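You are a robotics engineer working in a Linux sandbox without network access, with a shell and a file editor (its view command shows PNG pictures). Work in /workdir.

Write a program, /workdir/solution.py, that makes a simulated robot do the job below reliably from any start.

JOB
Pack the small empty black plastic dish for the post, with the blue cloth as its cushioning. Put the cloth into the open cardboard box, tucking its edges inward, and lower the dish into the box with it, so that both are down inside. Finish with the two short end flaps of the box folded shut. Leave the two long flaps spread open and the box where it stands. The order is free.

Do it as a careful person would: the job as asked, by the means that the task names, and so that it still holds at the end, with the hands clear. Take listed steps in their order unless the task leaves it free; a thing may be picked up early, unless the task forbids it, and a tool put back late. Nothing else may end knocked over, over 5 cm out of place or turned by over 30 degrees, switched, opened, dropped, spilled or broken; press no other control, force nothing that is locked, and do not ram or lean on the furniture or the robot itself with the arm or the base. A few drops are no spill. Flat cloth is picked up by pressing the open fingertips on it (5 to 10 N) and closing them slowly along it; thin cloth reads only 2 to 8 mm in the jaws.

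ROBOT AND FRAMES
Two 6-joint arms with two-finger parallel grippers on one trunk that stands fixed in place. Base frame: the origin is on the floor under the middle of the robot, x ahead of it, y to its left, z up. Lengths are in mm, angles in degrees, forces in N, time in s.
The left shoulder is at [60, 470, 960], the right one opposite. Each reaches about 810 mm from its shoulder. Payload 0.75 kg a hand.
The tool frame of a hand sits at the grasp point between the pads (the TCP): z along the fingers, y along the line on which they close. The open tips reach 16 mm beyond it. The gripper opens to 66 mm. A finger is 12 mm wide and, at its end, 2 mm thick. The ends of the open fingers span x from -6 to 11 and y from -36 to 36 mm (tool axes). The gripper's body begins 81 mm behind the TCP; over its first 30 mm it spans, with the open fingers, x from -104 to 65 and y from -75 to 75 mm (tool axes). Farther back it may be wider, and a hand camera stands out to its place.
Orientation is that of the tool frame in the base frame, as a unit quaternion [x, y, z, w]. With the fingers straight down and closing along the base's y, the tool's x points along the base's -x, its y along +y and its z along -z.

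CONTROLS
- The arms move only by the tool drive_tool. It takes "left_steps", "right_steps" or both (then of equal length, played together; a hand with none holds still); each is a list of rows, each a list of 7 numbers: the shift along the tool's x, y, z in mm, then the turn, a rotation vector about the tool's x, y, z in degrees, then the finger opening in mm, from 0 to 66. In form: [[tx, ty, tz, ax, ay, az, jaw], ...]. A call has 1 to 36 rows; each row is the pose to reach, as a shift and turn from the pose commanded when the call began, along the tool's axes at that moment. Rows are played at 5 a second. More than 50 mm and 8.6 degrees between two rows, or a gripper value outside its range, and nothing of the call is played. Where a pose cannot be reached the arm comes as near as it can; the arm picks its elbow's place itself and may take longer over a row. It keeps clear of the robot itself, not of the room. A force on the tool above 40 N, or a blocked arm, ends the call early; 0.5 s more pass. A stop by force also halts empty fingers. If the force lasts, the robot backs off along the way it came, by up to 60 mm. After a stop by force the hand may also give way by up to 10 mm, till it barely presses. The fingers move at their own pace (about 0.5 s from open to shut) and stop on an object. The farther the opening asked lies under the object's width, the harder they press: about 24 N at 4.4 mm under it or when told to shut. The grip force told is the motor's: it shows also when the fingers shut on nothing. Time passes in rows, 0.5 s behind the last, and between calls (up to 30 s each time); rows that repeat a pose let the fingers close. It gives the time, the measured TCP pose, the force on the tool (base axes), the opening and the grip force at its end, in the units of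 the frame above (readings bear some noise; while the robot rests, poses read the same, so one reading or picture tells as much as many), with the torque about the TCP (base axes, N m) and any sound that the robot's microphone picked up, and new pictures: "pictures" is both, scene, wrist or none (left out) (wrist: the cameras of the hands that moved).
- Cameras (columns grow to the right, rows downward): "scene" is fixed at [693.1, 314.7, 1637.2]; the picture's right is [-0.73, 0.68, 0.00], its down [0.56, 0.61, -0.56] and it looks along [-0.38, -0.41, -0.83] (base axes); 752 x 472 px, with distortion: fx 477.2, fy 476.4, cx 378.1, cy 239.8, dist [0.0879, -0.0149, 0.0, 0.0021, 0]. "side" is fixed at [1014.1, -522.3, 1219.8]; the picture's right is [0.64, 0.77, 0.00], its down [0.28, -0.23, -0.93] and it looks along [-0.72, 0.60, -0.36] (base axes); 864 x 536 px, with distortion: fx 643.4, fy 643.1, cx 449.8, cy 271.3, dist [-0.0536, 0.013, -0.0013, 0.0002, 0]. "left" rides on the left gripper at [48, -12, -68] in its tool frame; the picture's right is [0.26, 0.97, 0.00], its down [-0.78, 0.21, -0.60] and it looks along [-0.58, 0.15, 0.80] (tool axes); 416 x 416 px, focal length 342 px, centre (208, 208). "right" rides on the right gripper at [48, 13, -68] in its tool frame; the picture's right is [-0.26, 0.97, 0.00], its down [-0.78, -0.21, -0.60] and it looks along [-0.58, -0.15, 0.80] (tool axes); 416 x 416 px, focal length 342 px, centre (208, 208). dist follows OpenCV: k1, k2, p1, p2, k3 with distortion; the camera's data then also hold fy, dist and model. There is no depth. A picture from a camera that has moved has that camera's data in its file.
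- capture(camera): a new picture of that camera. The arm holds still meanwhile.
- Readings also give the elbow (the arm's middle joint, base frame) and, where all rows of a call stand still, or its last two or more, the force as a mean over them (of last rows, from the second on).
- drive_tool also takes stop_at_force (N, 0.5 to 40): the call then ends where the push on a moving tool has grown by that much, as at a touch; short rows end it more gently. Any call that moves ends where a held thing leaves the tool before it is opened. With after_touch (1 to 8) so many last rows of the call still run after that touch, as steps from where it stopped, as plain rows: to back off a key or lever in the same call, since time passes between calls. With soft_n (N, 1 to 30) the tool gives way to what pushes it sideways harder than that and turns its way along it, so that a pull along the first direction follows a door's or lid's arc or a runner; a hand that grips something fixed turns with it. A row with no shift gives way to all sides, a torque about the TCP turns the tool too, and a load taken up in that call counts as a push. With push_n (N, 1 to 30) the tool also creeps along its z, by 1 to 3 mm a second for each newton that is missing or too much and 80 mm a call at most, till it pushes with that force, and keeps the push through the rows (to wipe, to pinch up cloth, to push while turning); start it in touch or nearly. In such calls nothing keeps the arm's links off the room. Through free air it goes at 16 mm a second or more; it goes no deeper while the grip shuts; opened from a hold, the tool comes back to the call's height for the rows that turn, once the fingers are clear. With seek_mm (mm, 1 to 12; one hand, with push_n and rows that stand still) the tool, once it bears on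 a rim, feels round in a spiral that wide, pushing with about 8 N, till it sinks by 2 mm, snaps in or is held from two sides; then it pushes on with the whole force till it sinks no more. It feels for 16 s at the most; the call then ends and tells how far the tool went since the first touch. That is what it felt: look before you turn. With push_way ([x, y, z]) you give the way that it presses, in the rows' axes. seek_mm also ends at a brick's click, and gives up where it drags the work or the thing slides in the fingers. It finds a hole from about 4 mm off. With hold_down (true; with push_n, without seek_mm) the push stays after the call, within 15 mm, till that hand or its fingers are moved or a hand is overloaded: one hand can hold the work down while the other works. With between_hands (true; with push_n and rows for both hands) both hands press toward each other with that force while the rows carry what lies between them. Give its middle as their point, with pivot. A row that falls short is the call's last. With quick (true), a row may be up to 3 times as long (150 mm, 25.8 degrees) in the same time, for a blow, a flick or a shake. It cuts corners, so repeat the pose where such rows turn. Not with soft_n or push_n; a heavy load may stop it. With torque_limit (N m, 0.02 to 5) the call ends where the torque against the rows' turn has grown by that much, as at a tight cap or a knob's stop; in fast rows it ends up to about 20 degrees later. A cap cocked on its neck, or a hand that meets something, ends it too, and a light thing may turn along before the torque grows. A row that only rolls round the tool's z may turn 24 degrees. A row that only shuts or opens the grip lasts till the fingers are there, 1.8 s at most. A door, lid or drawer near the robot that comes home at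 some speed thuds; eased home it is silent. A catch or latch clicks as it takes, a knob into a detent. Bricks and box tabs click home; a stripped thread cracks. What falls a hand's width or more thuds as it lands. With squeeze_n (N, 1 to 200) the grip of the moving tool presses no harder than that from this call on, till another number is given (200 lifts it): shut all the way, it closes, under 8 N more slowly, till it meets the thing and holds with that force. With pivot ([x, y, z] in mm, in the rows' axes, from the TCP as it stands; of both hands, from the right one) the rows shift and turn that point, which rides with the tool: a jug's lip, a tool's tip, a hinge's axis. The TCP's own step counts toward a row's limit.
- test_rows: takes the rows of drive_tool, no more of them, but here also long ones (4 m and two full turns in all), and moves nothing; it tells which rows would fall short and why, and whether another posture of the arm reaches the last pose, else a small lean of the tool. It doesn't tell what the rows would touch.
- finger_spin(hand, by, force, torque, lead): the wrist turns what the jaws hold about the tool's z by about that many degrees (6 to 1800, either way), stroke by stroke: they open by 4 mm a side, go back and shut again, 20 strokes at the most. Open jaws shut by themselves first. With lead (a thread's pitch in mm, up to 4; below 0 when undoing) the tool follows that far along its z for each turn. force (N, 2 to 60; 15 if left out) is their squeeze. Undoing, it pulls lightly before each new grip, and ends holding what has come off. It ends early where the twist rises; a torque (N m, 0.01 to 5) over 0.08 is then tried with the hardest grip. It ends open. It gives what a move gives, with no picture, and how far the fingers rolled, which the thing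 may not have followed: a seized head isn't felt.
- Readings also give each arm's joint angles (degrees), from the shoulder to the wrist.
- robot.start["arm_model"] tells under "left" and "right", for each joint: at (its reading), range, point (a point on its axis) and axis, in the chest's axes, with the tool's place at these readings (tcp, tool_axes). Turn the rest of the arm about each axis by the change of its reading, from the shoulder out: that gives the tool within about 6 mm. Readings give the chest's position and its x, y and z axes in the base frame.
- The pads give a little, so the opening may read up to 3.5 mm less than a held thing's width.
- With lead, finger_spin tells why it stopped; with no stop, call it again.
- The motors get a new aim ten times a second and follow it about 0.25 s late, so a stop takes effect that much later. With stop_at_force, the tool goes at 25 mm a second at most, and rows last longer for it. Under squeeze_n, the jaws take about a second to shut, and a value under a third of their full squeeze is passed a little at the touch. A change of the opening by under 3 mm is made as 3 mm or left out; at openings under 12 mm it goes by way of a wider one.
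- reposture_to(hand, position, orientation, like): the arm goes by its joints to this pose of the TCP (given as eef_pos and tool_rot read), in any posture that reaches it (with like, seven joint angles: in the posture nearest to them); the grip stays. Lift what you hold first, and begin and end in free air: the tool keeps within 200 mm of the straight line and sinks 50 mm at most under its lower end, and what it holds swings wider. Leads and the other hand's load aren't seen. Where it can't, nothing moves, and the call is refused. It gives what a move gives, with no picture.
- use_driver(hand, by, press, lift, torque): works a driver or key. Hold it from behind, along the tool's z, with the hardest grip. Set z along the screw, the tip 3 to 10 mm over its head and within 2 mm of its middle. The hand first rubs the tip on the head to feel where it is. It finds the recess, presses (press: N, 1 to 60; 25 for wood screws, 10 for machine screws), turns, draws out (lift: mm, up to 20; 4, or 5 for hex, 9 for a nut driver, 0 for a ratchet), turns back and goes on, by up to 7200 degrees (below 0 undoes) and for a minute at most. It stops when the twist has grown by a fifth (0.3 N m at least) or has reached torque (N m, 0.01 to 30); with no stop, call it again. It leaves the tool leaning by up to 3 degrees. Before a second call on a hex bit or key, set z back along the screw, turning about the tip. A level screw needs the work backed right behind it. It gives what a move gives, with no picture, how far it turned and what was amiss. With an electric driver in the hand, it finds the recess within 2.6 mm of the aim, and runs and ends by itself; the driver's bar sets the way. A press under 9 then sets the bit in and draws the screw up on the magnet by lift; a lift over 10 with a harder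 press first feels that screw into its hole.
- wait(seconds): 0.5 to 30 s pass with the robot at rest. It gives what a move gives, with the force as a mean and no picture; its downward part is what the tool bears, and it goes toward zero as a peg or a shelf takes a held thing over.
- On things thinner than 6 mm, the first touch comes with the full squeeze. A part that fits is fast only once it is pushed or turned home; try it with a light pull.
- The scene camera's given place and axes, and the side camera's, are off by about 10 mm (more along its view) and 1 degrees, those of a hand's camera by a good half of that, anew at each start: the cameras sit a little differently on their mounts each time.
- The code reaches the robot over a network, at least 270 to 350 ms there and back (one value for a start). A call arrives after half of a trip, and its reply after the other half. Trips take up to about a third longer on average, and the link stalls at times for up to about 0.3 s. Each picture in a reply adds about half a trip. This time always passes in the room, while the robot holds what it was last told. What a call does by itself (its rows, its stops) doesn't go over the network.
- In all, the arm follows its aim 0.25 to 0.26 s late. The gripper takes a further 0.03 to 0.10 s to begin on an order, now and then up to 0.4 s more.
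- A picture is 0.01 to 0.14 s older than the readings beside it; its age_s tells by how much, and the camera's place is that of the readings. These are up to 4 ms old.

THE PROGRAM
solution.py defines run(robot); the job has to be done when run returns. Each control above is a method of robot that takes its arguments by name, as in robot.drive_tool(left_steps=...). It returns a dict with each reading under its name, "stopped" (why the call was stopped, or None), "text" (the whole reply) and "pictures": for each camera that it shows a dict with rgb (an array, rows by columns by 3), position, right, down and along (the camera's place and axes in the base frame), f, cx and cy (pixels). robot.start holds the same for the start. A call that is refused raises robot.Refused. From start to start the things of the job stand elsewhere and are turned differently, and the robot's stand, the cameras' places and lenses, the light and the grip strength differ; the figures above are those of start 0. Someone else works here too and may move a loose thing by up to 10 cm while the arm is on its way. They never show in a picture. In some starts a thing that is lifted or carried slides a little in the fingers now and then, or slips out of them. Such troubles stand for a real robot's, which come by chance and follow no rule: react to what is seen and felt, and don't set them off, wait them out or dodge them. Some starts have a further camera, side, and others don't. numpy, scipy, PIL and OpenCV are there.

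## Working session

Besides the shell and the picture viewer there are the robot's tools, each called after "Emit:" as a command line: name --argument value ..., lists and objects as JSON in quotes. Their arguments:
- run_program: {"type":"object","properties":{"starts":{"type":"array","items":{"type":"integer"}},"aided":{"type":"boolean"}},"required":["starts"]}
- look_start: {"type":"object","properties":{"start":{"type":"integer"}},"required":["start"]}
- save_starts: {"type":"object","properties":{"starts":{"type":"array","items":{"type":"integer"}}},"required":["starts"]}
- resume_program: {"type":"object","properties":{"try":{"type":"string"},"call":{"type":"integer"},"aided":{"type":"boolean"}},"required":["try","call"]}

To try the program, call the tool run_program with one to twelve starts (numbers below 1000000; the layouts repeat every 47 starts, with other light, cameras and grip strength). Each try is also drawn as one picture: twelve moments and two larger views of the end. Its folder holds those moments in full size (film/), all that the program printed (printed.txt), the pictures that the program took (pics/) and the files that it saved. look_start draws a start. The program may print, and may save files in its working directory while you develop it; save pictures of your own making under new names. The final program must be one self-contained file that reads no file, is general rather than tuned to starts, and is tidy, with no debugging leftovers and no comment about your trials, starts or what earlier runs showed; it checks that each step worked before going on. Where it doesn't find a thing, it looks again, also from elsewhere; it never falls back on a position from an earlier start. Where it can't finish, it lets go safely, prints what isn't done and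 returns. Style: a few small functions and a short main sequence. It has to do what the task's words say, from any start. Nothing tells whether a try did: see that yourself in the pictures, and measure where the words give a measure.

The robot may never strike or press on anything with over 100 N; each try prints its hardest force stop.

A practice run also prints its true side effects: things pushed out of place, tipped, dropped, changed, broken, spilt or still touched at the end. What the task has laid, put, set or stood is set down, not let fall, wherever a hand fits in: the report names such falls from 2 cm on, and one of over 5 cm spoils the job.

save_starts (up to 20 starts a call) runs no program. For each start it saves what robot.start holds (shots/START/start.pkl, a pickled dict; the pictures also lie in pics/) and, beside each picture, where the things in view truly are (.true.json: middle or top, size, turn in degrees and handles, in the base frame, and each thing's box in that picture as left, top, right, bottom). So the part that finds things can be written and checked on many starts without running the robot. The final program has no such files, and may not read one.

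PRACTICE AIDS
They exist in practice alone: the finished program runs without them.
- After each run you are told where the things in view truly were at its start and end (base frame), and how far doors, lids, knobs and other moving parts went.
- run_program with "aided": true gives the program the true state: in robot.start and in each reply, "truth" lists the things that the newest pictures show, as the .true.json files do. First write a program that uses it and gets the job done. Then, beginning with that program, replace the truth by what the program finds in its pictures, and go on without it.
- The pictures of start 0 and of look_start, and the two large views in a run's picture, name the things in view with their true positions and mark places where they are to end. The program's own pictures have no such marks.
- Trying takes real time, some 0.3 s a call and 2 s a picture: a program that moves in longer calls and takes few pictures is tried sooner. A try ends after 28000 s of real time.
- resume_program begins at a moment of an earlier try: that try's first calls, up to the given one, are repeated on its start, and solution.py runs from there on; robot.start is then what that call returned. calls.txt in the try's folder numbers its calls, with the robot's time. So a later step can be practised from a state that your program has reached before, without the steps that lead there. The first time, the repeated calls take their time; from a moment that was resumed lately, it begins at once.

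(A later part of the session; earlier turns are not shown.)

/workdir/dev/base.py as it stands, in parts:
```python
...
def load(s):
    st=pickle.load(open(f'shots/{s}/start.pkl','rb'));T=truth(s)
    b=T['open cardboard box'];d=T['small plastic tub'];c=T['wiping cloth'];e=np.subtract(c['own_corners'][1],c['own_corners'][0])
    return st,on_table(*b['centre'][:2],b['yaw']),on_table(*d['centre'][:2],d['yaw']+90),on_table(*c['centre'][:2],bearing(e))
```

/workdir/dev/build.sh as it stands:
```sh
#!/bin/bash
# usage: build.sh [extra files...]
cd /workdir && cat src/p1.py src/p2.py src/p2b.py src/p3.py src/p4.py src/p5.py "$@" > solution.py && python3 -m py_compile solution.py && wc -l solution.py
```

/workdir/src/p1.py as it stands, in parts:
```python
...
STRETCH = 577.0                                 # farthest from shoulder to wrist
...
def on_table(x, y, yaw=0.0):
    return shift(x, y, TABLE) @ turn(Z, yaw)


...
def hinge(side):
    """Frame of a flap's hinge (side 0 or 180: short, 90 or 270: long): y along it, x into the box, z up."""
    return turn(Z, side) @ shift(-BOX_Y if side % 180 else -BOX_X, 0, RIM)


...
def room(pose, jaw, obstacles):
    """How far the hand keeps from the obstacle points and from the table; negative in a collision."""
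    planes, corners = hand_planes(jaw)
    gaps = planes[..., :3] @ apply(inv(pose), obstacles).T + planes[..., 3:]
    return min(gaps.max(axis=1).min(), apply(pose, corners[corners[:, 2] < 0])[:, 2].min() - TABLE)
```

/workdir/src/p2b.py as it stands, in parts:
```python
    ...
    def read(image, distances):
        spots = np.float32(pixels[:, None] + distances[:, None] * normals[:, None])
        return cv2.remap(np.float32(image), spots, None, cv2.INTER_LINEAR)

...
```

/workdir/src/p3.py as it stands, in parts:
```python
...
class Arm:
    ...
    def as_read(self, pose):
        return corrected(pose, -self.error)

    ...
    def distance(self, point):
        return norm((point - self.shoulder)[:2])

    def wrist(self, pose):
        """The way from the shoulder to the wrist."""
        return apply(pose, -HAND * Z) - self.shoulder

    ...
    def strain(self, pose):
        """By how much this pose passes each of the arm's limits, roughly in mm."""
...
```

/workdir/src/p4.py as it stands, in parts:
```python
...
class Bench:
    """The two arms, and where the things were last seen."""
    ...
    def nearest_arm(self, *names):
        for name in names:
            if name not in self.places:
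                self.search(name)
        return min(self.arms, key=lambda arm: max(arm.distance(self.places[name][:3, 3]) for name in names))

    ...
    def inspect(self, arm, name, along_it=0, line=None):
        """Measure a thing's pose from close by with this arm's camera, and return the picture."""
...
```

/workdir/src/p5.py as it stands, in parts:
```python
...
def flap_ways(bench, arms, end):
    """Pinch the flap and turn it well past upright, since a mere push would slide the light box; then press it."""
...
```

```bash
cd /workdir; cp -r src src_bak_030 2>/dev/null; grep -n "first" src/p5.py; cat > dev/t43.py <<'EOF'
import sys,glob,pickle,json,numpy as np
SRC=sys.argv[1]
src=''.join(open(f'/workdir/{SRC}/{n}.py').read() for n in ('p1','p2','p2b','p3','p4','p5')); exec(src)
np.set_printoptions(precision=1,suppress=True,linewidth=200)
class R: pass
def plan_all(ways, freedoms, spare=0):
    def faults(numbers, arm, way):
        stations = way(*numbers).values()
        cramped = [12 - room(*station) for station in stations]
        strained = np.concatenate([arm.strain(pose) for pose, _, _ in stations])
        stretched = [norm(arm.wrist(arm.as_read(pose))) + spare - STRETCH for pose, _, _ in stations]
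        return np.r_[numbers, np.maximum(cramped, 0) / 3, strained / 3, np.maximum(stretched, 0) / 12]
    results = []
    for arm, way in ways:
        fit = least_squares(faults, np.zeros(freedoms), args=(arm, way), ftol=0.01, max_nfev=25)
        results.append((fit.cost, arm, fit.x, way(*fit.x)))
    return sorted(results, key=lambda result: result[0])
def tell(b,end,r):
    c,arm,x,st=r; fr=b.places['box']@hinge(end)
    def ang(p):
        u=inv(fr)[:3,:3]@-p[:3,2]; return np.degrees(np.arctan2(u[0],u[2]))
    S=np.array([arm.strain(v[0]) for v in st.values()]); k=np.unravel_index(S.argmax(),S.shape)
    sp=max(norm(arm.wrist(v[0])) for v in st.values())
    return f"{arm.side[0]} d{arm.distance(fr[:3,3]):.0f} c{c:4.1f} lean{15*x[0]:4.0f} st{ang(st['astride'][0]):4.0f} sp{ang(st['turned'][0]):3.0f} span{sp:4.0f} room{min(room(*v) for v in st.values()):3.0f} str{S.max():3.0f}"+(f"({list(st)[k[0]][:4]},{k[1]})" if S.max()>1 else " "*8)
if __name__=='__main__':
  seen=pickle.load(open('/workdir/dev/boxes.pkl','rb'))
  for n,bx in sorted(seen.items()):
    r=R(); r.start=pickle.load(open('/workdir/shots/0/start.pkl','rb')); b=Bench(r)
    b.places={'box':on_table(*bx['centre'][:2],bx['yaw'])}; b.first_places=dict(b.places)
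    for end in (0,180):
        res=plan_all(flap_ways(b,b.arms,end),4,spare=14)
        o=next(r for r in res if r[1] is not res[0][1])
        if res[0][0]>0.8: print(f"{n:2d} {end:3d}",tell(b,end,res[0]),' || ',tell(b,end,o))
        b.flaps[end]=90
EOF
python3 dev/t43.py src
```

```text
208:    def way(arm, flip, lean, first, last, y):
210:        start, stop = min(angle + 30, 0) + 12 * first, 42 + 5 * last
218:                "pressed": (at @ shift(34, 0, 1) @ turn(Y, 12 * first) @ hand @ shift(z=-TIP), 0, obstacles)}
 0   0 l d630 c 1.5 lean -22 st   9 sp 42 span 569 room 12 str  0          ||  r d401 c 2.0 lean   0 st  -0 sp 42 span 581 room 16 str  4(draw,0)
 0 180 r d595 c 1.2 lean   2 st  18 sp 41 span 567 room 16 str  0          ||  l d589 c 2.5 lean  14 st  -0 sp 42 span 581 room 12 str  4(draw,0)
 1   0 l d485 c 3.0 lean  19 st  -0 sp 40 span 581 room 13 str  4(draw,0)  ||  r d649 c 3.1 lean  12 st  26 sp 41 span 574 room 13 str  0        
 1 180 r d482 c 2.9 lean -18 st  -0 sp 40 span 581 room 13 str  4(draw,0)  ||  l d652 c 3.2 lean -12 st  27 sp 41 span 572 room 13 str  0        
 4   0 r d594 c 0.9 lean  -5 st  15 sp 42 span 565 room 15 str  0          ||  l d671 c 5.7 lean  26 st  19 sp 41 span 581 room 10 str  4(abov,0)
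 4 180 r d421 c 2.0 lean   0 st  -0 sp 42 span 581 room 16 str  4(draw,0)  ||  l d631 c 3.5 lean -24 st   0 sp 40 span 581 room 11 str  4(draw,0)
 5   0 l d629 c 1.4 lean -22 st   6 sp 42 span 569 room 12 str  0          ||  r d417 c 2.0 lean   2 st  -0 sp 42 span 581 room 16 str  4(draw,0)
 5 180 l d612 c 0.8 lean  19 st   1 sp 42 span 566 room 12 str  0          ||  r d609 c 1.6 lean  -0 st  20 sp 41 span 568 room 16 str  0        
 6   0 l d664 c 3.4 lean  26 st  18 sp 40 span 572 room 10 str  0          ||  r d640 c 3.4 lean -20 st  22 sp 36 span 571 room 13 str  0        
 6 180 r d463 c 2.7 lean  15 st  -0 sp 40 span 581 room 14 str  4(draw,0)  ||  l d618 c 3.2 lean -22 st   1 sp 41 span 581 room 12 str  4(draw,0)
 7   0 l d590 c 2.5 lean  14 st  -0 sp 42 span 581 room 12 str  4(draw,0)  ||  r d646 c 3.3 lean   4 st  29 sp 43 span 573 room 15 str  0        
 7 180 l d631 c 1.5 lean -22 st   9 sp 42 span 569 room 12 str  0          ||  r d446 c 3.8 lean  14 st  -0 sp 36 span 581 room 14 str  4(draw,0)
 8   0 l d623 c 1.3 lean -21 st   9 sp 42 span 567 room 12 str  0          ||  r d429 c 2.8 lean   6 st  -0 sp 38 span 581 room 15 str  4(draw,0)
 8 180 l d553 c 2.3 lean  11 st  -0 sp 42 span 581 room 13 str  4(draw,0)  ||  r d630 c 2.5 lean  -3 st  25 sp 39 span 570 room 15 str  0        
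 9   0 r d446 c 2.1 lean   4 st  -0 sp 41 span 581 room 15 str  4(draw,0)  ||  l d610 c 3.2 lean -22 st  -0 sp 41 span 581 room 12 str  4(draw,0)
 9 180 r d612 c 1.4 lean  -9 st  18 sp 42 span 566 room 14 str  0          ||  l d665 c 3.4 lean  26 st  18 sp 40 span 572 room 10 str  0        
11   0 l d565 c 2.3 lean  11 st  -0 sp 42 span 581 room 13 str  4(draw,0)  ||  r d647 c 3.3 lean  -1 st  29 sp 41 span 573 room 16 str  0        
11 180 l d621 c 1.2 lean -21 st   8 sp 42 span 567 room 12 str  0          ||  r d446 c 4.1 lean  12 st  -0 sp 35 span 581 room 14 str  4(draw,0)
12   0 l d627 c 2.1 lean  -8 st  23 sp 40 span 570 room 14 str  0          ||  r d591 c 6.1 lean -34 st   0 sp 36 span 581 room 11 str  4(draw,0)
12 180 l d449 c 2.3 lean  10 st  -0 sp 40 span 581 room 15 str  4(draw,0)  ||  r d724 c10.5 lean  23 st  40 sp 41 span 580 room  7 str  3(astr,0)
13   0 l d638 c 1.8 lean  23 st  10 sp 41 span 572 room 11 str  0          ||  r d661 c 3.9 lean -10 st  31 sp 41 span 572 room 13 str  0        
13 180 l d611 c 1.0 lean -20 st  -0 sp 42 span 566 room 12 str  0          ||  r d476 c 3.8 lean  24 st  -0 sp 38 span 581 room 12 str  4(draw,0)
15   0 r d631 c 2.5 lean   3 st  25 sp 39 span 570 room 15 str  0          ||  l d635 c 6.3 lean  41 st   9 sp 35 span 574 room 10 str  0        
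15 180 r d432 c 2.6 lean -10 st  -0 sp 38 span 581 room 13 str  4(draw,0)  ||  l d715 c 9.4 lean -27 st  32 sp 38 span 578 room  7 str  1        
18   0 r d576 c 0.9 lean  10 st  13 sp 41 span 565 room 14 str  0          ||  l d594 c 3.3 lean  22 st  -0 sp 41 span 581 room 12 str  4(draw,0)
20   0 r d596 c 1.4 lean  -9 st  18 sp 40 span 567 room 14 str  0          ||  l d552 c 2.9 lean  19 st  -0 sp 41 span 581 room 12 str  4(draw,0)
20 180 r d394 c 2.0 lean   0 st  -0 sp 43 span 581 room 16 str  4(draw,0)  ||  l d656 c 2.9 lean -25 st  18 sp 39 span 567 room 11 str  0        
22   0 l d617 c 1.0 lean -20 st   4 sp 42 span 567 room 12 str  0          ||  r d486 c 8.2 lean  34 st  -0 sp 30 span 581 room 13 str  4(draw,0)
24   0 l d682 c 4.7 lean -21 st  31 sp 41 span 574 room 12 str  0          ||  r d565 c 7.2 lean -38 st   4 sp 34 span 581 room 11 str  4(draw,0)
24 180 l d542 c 3.9 lean  26 st  -0 sp 39 span 581 room 12 str  4(draw,0)  ||  r d726 c11.7 lean  18 st  42 sp 41 span 580 room  7 str  3(astr,0)
25   0 l d611 c 0.9 lean -18 st   3 sp 42 span 566 room 12 str  0          ||  r d433 c 2.2 lean   8 st  -0 sp 40 span 581 room 15 str  4(draw,0)
29   0 l d618 c 1.0 lean -20 st   4 sp 42 span 567 room 12 str  0          ||  r d482 c 7.2 lean  33 st   0 sp 32 span 581 room 12 str  4(draw,0)
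31   0 r d655 c 3.7 lean   8 st  30 sp 40 span 573 room 15 str  0          ||  l d595 c 3.9 lean  26 st  -0 sp 39 span 581 room 10 str  4(draw,0)
31 180 r d459 c 4.2 lean -21 st  -0 sp 36 span 581 room 12 str  4(draw,0)  ||  l d686 c 5.2 lean -25 st  28 sp 39 span 575 room 10 str  0        
35   0 l d640 c 1.9 lean -23 st  11 sp 41 span 572 room 11 str  0          ||  r d480 c 9.7 lean  23 st  -0 sp 25 span 581 room 13 str  4(draw,0)
35 180 l d605 c 2.7 lean  17 st  -0 sp 42 span 581 room 12 str  4(draw,0)  ||  r d682 c 5.5 lean  -5 st  37 sp 42 span 578 room 15 str  1        
37   0 l d682 c 4.7 lean -22 st  30 sp 41 span 573 room 11 str  0          ||  r d510 c 6.4 lean -34 st  -0 sp 35 span 581 room 12 str  4(draw,0)
37 180 l d573 c 3.7 lean  26 st   1 sp 40 span 581 room 12 str  4(draw,0)  ||  r d696 c 6.3 lean  13 st  39 sp 42 span 575 room 12 str  0        
42   0 r d478 c 2.9 lean  17 st  -0 sp 40 span 581 room 14 str  4(draw,0)  ||  l d599 c 3.0 lean -20 st  -0 sp 41 span 581 room 12 str  4(draw,0)
42 180 l d658 c 2.9 lean  25 st  17 sp 40 span 568 room 10 str  0          ||  r d648 c 3.0 lean -11 st  26 sp 41 span 574 room 13 str  0        
43   0 l d674 c 4.2 lean -28 st  15 sp 39 span 577 room 10 str  0          ||  r d493 c13.4 lean   9 st  -0 sp 19 span 581 room 14 str  4(draw,0)
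43 180 l d653 c 2.9 lean  27 st   2 sp 38 span 572 room 10 str  0          ||  r d695 c 6.4 lean   0 st  41 sp 42 span 577 room 16 str  0        
46   0 l d550 c 2.1 lean   7 st  -0 sp 42 span 581 room 14 str  4(draw,0)  ||  r d662 c 4.2 lean  -2 st  32 sp 42 span 577 room 15 str  0        
46 180 l d606 c 0.9 lean -17 st   7 sp 42 span 566 room 12 str  0          ||  r d461 c 5.8 lean  19 st  -0 sp 31 span 581 room 13 str  4(draw,0)
```

Emit:
save_starts --starts '[2,14,16,17,19,30,32,36,38,39]'

```text
shots/2: start.pkl, pics/000_scene.true.json, pics/000_right.true.json, pics/000_left.true.json, pics/000_side.true.json
shots/14: start.pkl, pics/000_scene.true.json, pics/000_right.true.json, pics/000_left.true.json, pics/000_side.true.json
shots/16: start.pkl, pics/000_scene.true.json, pics/000_right.true.json, pics/000_left.true.json, pics/000_side.true.json
shots/17: start.pkl, pics/000_scene.true.json, pics/000_right.true.json, pics/000_left.true.json, pics/000_side.true.json
shots/19: start.pkl, pics/000_scene.true.json, pics/000_right.true.json, pics/000_left.true.json, pics/000_side.true.json
shots/30: start.pkl, pics/000_scene.true.json, pics/000_right.true.json, pics/000_left.true.json, pics/000_side.true.json
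shots/32: start.pkl, pics/000_scene.true.json, pics/000_right.true.json, pics/000_left.true.json, pics/000_side.true.json
shots/36: start.pkl, pics/000_scene.true.json, pics/000_right.true.json, pics/000_left.true.json, pics/000_side.true.json
shots/38: start.pkl, pics/000_scene.true.json, pics/000_right.true.json, pics/000_left.true.json, pics/000_side.true.json
shots/39: start.pkl, pics/000_scene.true.json, pics/000_right.true.json, pics/000_left.true.json, pics/000_side.true.json
```

```bash
cd /workdir; python3 - <<'EOF'
import pickle,json,glob
seen=pickle.load(open('dev/boxes.pkl','rb'))
for n in [2, 14, 16, 17, 19, 30, 32, 36, 38, 39]:
    for f in glob.glob(f'shots/{n}/pics/*.true.json'):
        J=json.load(open(f))
        T=J if isinstance(J,list) else J.get('things',J)
        for t in T:
            if isinstance(t,dict) and t.get('name')=='open cardboard box': seen[n]=t
print(len(seen)); pickle.dump(seen,open('dev/boxes.pkl','wb'))
EOF
rm -rf srcA; cp -r src srcA; sed -i 's/min(angle + 30, 0) + 12 \* first, 42/min(angle + 30, 0) + 18 * np.tanh(first \/ 1.5), 42/' srcA/p5.py; diff src/p5.py srcA/p5.py; python3 dev/t43.py srcA; for s in 212 219; do echo == $s; tail -50 runs/030_start$s/calls.txt | cut -c1-140 | head -30; done
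```

```text
47
210c210
<         start, stop = min(angle + 30, 0) + 12 * first, 42 + 5 * last
---
>         start, stop = min(angle + 30, 0) + 18 * np.tanh(first / 1.5), 42 + 5 * last
 0   0 l d630 c 1.5 lean -22 st   8 sp 42 span 570 room 12 str  0          ||  r d401 c 2.0 lean   0 st  -0 sp 42 span 581 room 16 str  4(draw,0)
 0 180 l d589 c 2.5 lean  14 st  -0 sp 42 span 581 room 12 str  4(draw,0)  ||  r d595 c 2.6 lean   0 st  15 sp 39 span 573 room 16 str  0        
 1   0 l d485 c 3.0 lean  19 st  -0 sp 40 span 581 room 13 str  4(draw,0)  ||  r d649 c 6.6 lean  33 st  16 sp 37 span 578 room 11 str  1        
 1 180 r d482 c 2.9 lean -18 st  -0 sp 40 span 581 room 13 str  4(draw,0)  ||  l d652 c 8.9 lean -35 st  16 sp 40 span 579 room  7 str  2(astr,0)
 2   0 l d565 c 2.3 lean  12 st  -0 sp 42 span 581 room 13 str  4(draw,0)  ||  r d675 c352.2 lean  -1 st  18 sp 37 span 642 room 16 str 65(astr,0)
 2 180 l d625 c 1.4 lean -22 st   8 sp 42 span 568 room 12 str  0          ||  r d473 c 8.9 lean   4 st  -0 sp 25 span 581 room 15 str  4(draw,0)
 4   0 r d594 c 1.5 lean  -6 st  14 sp 40 span 570 room 15 str  0          ||  l d671 c 5.7 lean  27 st  12 sp 40 span 581 room 10 str  4(abov,0)
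 4 180 r d421 c 2.0 lean   0 st  -0 sp 42 span 581 room 16 str  4(draw,0)  ||  l d631 c 3.5 lean -24 st   0 sp 40 span 581 room 11 str  4(draw,0)
 5   0 l d629 c 1.4 lean -22 st   6 sp 42 span 569 room 12 str  0          ||  r d417 c 2.0 lean   2 st  -0 sp 42 span 581 room 16 str  4(draw,0)
 5 180 l d612 c 0.8 lean  19 st   1 sp 42 span 566 room 12 str  0          ||  r d609 c 4.0 lean  -7 st  16 sp 37 span 577 room 14 str  1        
 6   0 l d664 c 4.0 lean  27 st  12 sp 38 span 577 room 10 str  0          ||  r d640 c 6.8 lean -30 st  16 sp 39 span 580 room 11 str  3(astr,0)
 6 180 r d463 c 2.7 lean  15 st  -0 sp 40 span 581 room 14 str  4(draw,0)  ||  l d618 c 3.2 lean -22 st   1 sp 41 span 581 room 12 str  4(draw,0)
 7   0 l d590 c 2.5 lean  14 st  -0 sp 42 span 581 room 12 str  4(draw,0)  ||  r d646 c78.0 lean -14 st  18 sp 39 span 610 room 11 str 33(astr,0)
 7 180 l d631 c 1.6 lean -22 st   8 sp 42 span 571 room 12 str  0          ||  r d446 c 3.8 lean  14 st  -0 sp 36 span 581 room 14 str  4(draw,0)
 8   0 l d623 c 1.4 lean -21 st   8 sp 42 span 568 room 12 str  0          ||  r d429 c 2.8 lean   6 st  -0 sp 38 span 581 room 15 str  4(draw,0)
 8 180 l d553 c 2.3 lean  11 st  -0 sp 42 span 581 room 13 str  4(draw,0)  ||  r d630 c33.8 lean  -9 st  17 sp 39 span 597 room 14 str 20(astr,0)
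 9   0 r d446 c 2.1 lean   4 st  -0 sp 41 span 581 room 15 str  4(draw,0)  ||  l d610 c 3.2 lean -22 st  -0 sp 41 span 581 room 12 str  4(draw,0)
 9 180 r d612 c 2.8 lean -11 st  15 sp 38 span 572 room 14 str  0          ||  l d665 c 4.2 lean  27 st  12 sp 38 span 577 room 10 str  0        
11   0 l d565 c 2.3 lean  11 st  -0 sp 42 span 581 room 13 str  4(draw,0)  ||  r d647 c95.1 lean -11 st  18 sp 37 span 613 room 14 str 36(astr,0)
11 180 l d621 c 1.3 lean -21 st   7 sp 42 span 567 room 12 str  0          ||  r d446 c 4.1 lean  12 st  -0 sp 35 span 581 room 14 str  4(draw,0)
12   0 l d627 c 4.5 lean -28 st  15 sp 38 span 574 room 13 str  0          ||  r d591 c 6.1 lean -35 st  -0 sp 36 span 581 room 11 str  4(draw,0)
12 180 l d449 c 2.3 lean  10 st  -0 sp 40 span 581 room 15 str  4(draw,0)  ||  r d724 c40.4 lean  53 st  17 sp 29 span 589 room -1 str 12(astr,0)
13   0 l d638 c 1.9 lean  23 st   8 sp 41 span 573 room 11 str  0          ||  r d661 c59.6 lean -31 st  17 sp 33 span 604 room  6 str 27(astr,0)
13 180 l d611 c 1.0 lean -20 st  -0 sp 42 span 566 room 12 str  0          ||  r d476 c 3.8 lean  24 st  -0 sp 38 span 581 room 12 str  4(draw,0)
14   0 l d635 c 1.8 lean -22 st  10 sp 41 span 571 room 12 str  0          ||  r d559 c26.9 lean -54 st  -6 sp 13 span 581 room 11 str  4(draw,0)
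14 180 l d573 c 2.5 lean  14 st  -0 sp 42 span 581 room 12 str  4(draw,0)  ||  r d757 c2010.2 lean  18 st  18 sp 54 span 714 room -3 str137(astr,0)
15   0 l d635 c 5.3 lean  38 st  10 sp 35 span 567 room 10 str  0          ||  r d631 c23.7 lean  18 st  18 sp 42 span 592 room 12 str 15(astr,0)
15 180 r d432 c 2.6 lean -10 st  -0 sp 38 span 581 room 13 str  4(draw,0)  ||  l d715 c14.2 lean -37 st  15 sp 28 span 575 room  7 str  1        
16   0 l d623 c 1.2 lean -21 st   5 sp 42 span 568 room 12 str  0          ||  r d484 c 8.6 lean  32 st  -0 sp 29 span 581 room 13 str  4(draw,0)
17   0 l d568 c 2.9 lean  19 st  -0 sp 41 span 581 room 12 str  4(draw,0)  ||  r d636 c50.6 lean  10 st  17 sp 38 span 603 room 14 str 26(astr,0)
17 180 r d435 c 3.2 lean  -8 st  -0 sp 36 span 581 room 14 str  4(draw,0)  ||  l d655 c 3.4 lean -27 st  13 sp 40 span 573 room 10 str  0        
18   0 r d576 c 1.3 lean  10 st  13 sp 40 span 568 room 14 str  0          ||  l d594 c 3.3 lean  22 st  -0 sp 41 span 581 room 12 str  4(draw,0)
19   0 l d615 c 0.9 lean -19 st   2 sp 42 span 566 room 12 str  0          ||  r d406 c 2.0 lean  -1 st  -0 sp 42 span 581 room 16 str  4(draw,0)
19 180 r d583 c 1.0 lean  -4 st  12 sp 41 span 568 room 15 str  0          ||  l d621 c 1.1 lean  21 st   3 sp 42 span 567 room 12 str  0        
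20   0 l d552 c 1.8 lean  26 st   3 sp 39 span 567 room 12 str  0          ||  r d596 c 2.9 lean  -7 st  15 sp 39 span 573 room 14 str  0        
20 180 r d394 c 2.0 lean   0 st  -0 sp 43 span 581 room 16 str  4(draw,0)  ||  l d656 c 4.2 lean -25 st  14 sp 39 span 577 room 11 str  0        
22   0 l d617 c 1.0 lean -20 st   4 sp 42 span 567 room 12 str  0          ||  r d486 c 8.2 lean  34 st  -0 sp 30 span 581 room 13 str  4(draw,0)
24   0 r d565 c 7.2 lean -38 st   4 sp 34 span 581 room 11 str  4(draw,0)  ||  l d682 c10.2 lean -40 st  16 sp 34 span 578 room  9 str  1(astr,0)
24 180 l d542 c 3.9 lean  26 st  -0 sp 39 span 581 room 12 str  4(draw,0)  ||  r d726 c161.6 lean  45 st  18 sp 31 span 616 room -5 str 39(astr,0)
25   0 l d611 c 0.9 lean -18 st   3 sp 42 span 566 room 12 str  0          ||  r d433 c 2.2 lean   8 st  -0 sp 40 span 581 room 15 str  4(draw,0)
26   0 r d573 c 0.9 lean   2 st  12 sp 41 span 568 room 16 str  0          ||  l d665 c 5.1 lean  27 st   4 sp 38 span 581 room 10 str  4(abov,0)
29   0 l d618 c 1.0 lean -20 st   4 sp 42 span 567 room 12 str  0          ||  r d482 c 7.2 lean  33 st  -0 sp 32 span 581 room 12 str  4(draw,0)
31   0 l d595 c 3.5 lean  34 st   7 sp 38 span 570 room 11 str  0          ||  r d655 c100.8 lean  20 st  18 sp 36 span 613 room  8 str 36(astr,0)
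31 180 r d459 c 4.2 lean -21 st  -0 sp 36 span 581 room 12 str  4(draw,0)  ||  l d686 c 8.3 lean -35 st  14 sp 30 span 577 room 12 str  1        
34 180 l d611 c 0.9 lean  18 st   3 sp 42 span 566 room 12 str  0          ||  r d577 c 1.0 lean  -7 st  10 sp 38 span 567 room 15 str  0        
35   0 l d640 c 2.0 lean -23 st   9 sp 41 span 573 room 11 str  0          ||  r d480 c 9.7 lean  23 st  -0 sp 25 span 581 room 13 str  4(draw,0)
35 180 l d605 c 2.7 lean  17 st  -0 sp 42 span 581 room 12 str  4(draw,0)  ||  r d682 c430.0 lean  -7 st  18 sp 38 span 648 room 14 str 71(astr,0)
36   0 l d618 c 1.0 lean  21 st   0 sp 42 span 566 room 12 str  0          ||  r d635 c31.0 lean -20 st  18 sp 42 span 595 room 11 str 18(astr,0)
36 180 l d640 c 2.0 lean -23 st   8 sp 41 span 574 room 11 str  0          ||  r d438 c 2.9 lean  12 st  -0 sp 38 span 581 room 14 str  4(draw,0)
37   0 r d510 c 6.4 lean -34 st  -0 sp 35 span 581 room 12 str  4(draw,0)  ||  l d682 c 8.2 lean -31 st  16 sp 32 span 577 room 13 str  1        
37 180 l d573 c 3.7 lean  26 st   1 sp 40 span 581 room 12 str  4(draw,0)  ||  r d696 c286.8 lean  34 st  18 sp 38 span 635 room -2 str 58(astr,0)
38   0 l d503 c 2.0 lean   0 st  -0 sp 42 span 581 room 16 str  4(draw,0)  ||  r d754 c1929.1 lean  19 st  18 sp 54 span 711 room -5 str134(astr,0)
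39   0 r d577 c 0.9 lean  -0 st  12 sp 41 span 568 room 16 str  0          ||  l d642 c 1.9 lean  25 st   3 sp 39 span 568 room 10 str  0        
42   0 r d478 c 2.9 lean  17 st  -0 sp 40 span 581 room 14 str  4(draw,0)  ||  l d599 c 3.0 lean -20 st  -0 sp 41 span 581 room 12 str  4(draw,0)
42 180 l d658 c 4.7 lean  26 st   8 sp 40 span 581 room 10 str  4(abov,0)  ||  r d648 c 6.9 lean -31 st  16 sp 38 span 578 room 11 str  1(astr,0)
43   0 l d674 c 6.1 lean -27 st  10 sp 38 span 581 room  9 str  4(abov,0)  ||  r d493 c13.4 lean   9 st  -0 sp 19 span 581 room 14 str  4(draw,0)
43 180 l d653 c 2.9 lean  27 st   2 sp 38 span 572 room 10 str  0          ||  r d695 c638.9 lean  -2 st  18 sp 42 span 661 room 15 str 84(astr,0)
44   0 r d571 c 1.0 lean -10 st  12 sp 41 span 567 room 14 str  0          ||  l d584 c 4.0 lean  28 st   4 sp 40 span 581 room 12 str  4(draw,0)
46   0 l d550 c 2.1 lean   7 st  -0 sp 42 span 581 room 14 str  4(draw,0)  ||  r d662 c196.3 lean -10 st  18 sp 42 span 627 room 12 str 50(astr,0)
46 180 l d606 c 0.9 lean -18 st   6 sp 42 span 566 room 12 str  0          ||  r d461 c 5.8 lean  19 st  -0 sp 31 span 581 room 13 str  4(draw,0)
== 212
26 72.3 s capture
27 73.3 s capture
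28 77.6 s drive_tool
29 77.9 s capture
30 81.5 s drive_tool
31 81.9 s capture
32 88.3 s drive_tool
33 88.7 s capture
34 91.0 s drive_tool
35 92.4 s drive_tool
36 94.1 s drive_tool
37 100.2 s drive_tool
38 103.3 s drive_tool
39 106.0 s drive_tool
40 108.5 s drive_tool
41 113.7 s drive_tool
42 114.1 s capture
43 117.5 s drive_tool
44 120.7 s drive_tool
45 124.0 s drive_tool
46 126.2 s drive_tool
47 130.2 s drive_tool
48 130.5 s capture
49 138.5 s drive_tool
50 140.2 s drive_tool
51 144.2 s drive_tool
52 145.8 s drive_tool
53 147.7 s drive_tool
54 149.4 s drive_tool
55 151.7 s drive_tool
== 219
54 169.0 s drive_tool
55 169.4 s capture
56 173.5 s drive_tool
57 175.2 s drive_tool
58 178.0 s drive_tool
59 180.6 s drive_tool
60 182.9 s drive_tool
61 184.6 s drive_tool
62 187.1 s drive_tool
63 189.8 s drive_tool
64 192.8 s drive_tool
65 194.6 s drive_tool
66 196.9 s drive_tool
67 197.3 s capture
68 201.2 s drive_tool
69 201.6 s capture
70 210.1 s drive_tool
71 211.7 s drive_tool
72 215.8 s drive_tool
73 217.4 s drive_tool
74 219.9 s drive_tool
75 227.8 s drive_tool
76 232.4 s drive_tool
77 232.8 s capture
78 236.7 s drive_tool
79 237.1 s capture
80 241.3 s drive_tool
81 243.0 s drive_tool
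82 247.8 s drive_tool
83 249.2 s drive_tool
```

```bash
cd /workdir; cat > dev/v11.py <<'EOF'

_SNAP = ("turn_flap", "pinch_flap")
def _variant(n):
    global pack_cloth, pack_dish
    print("start", n)
    pack_cloth = lambda bench: bench.inspect(bench.nearest_arm("box"), "box")
    pack_dish = lambda bench: None
EOF
dev/build.sh dev/key.py dev/v11.py dev/debug.py
```

```text
1170 solution.py
```

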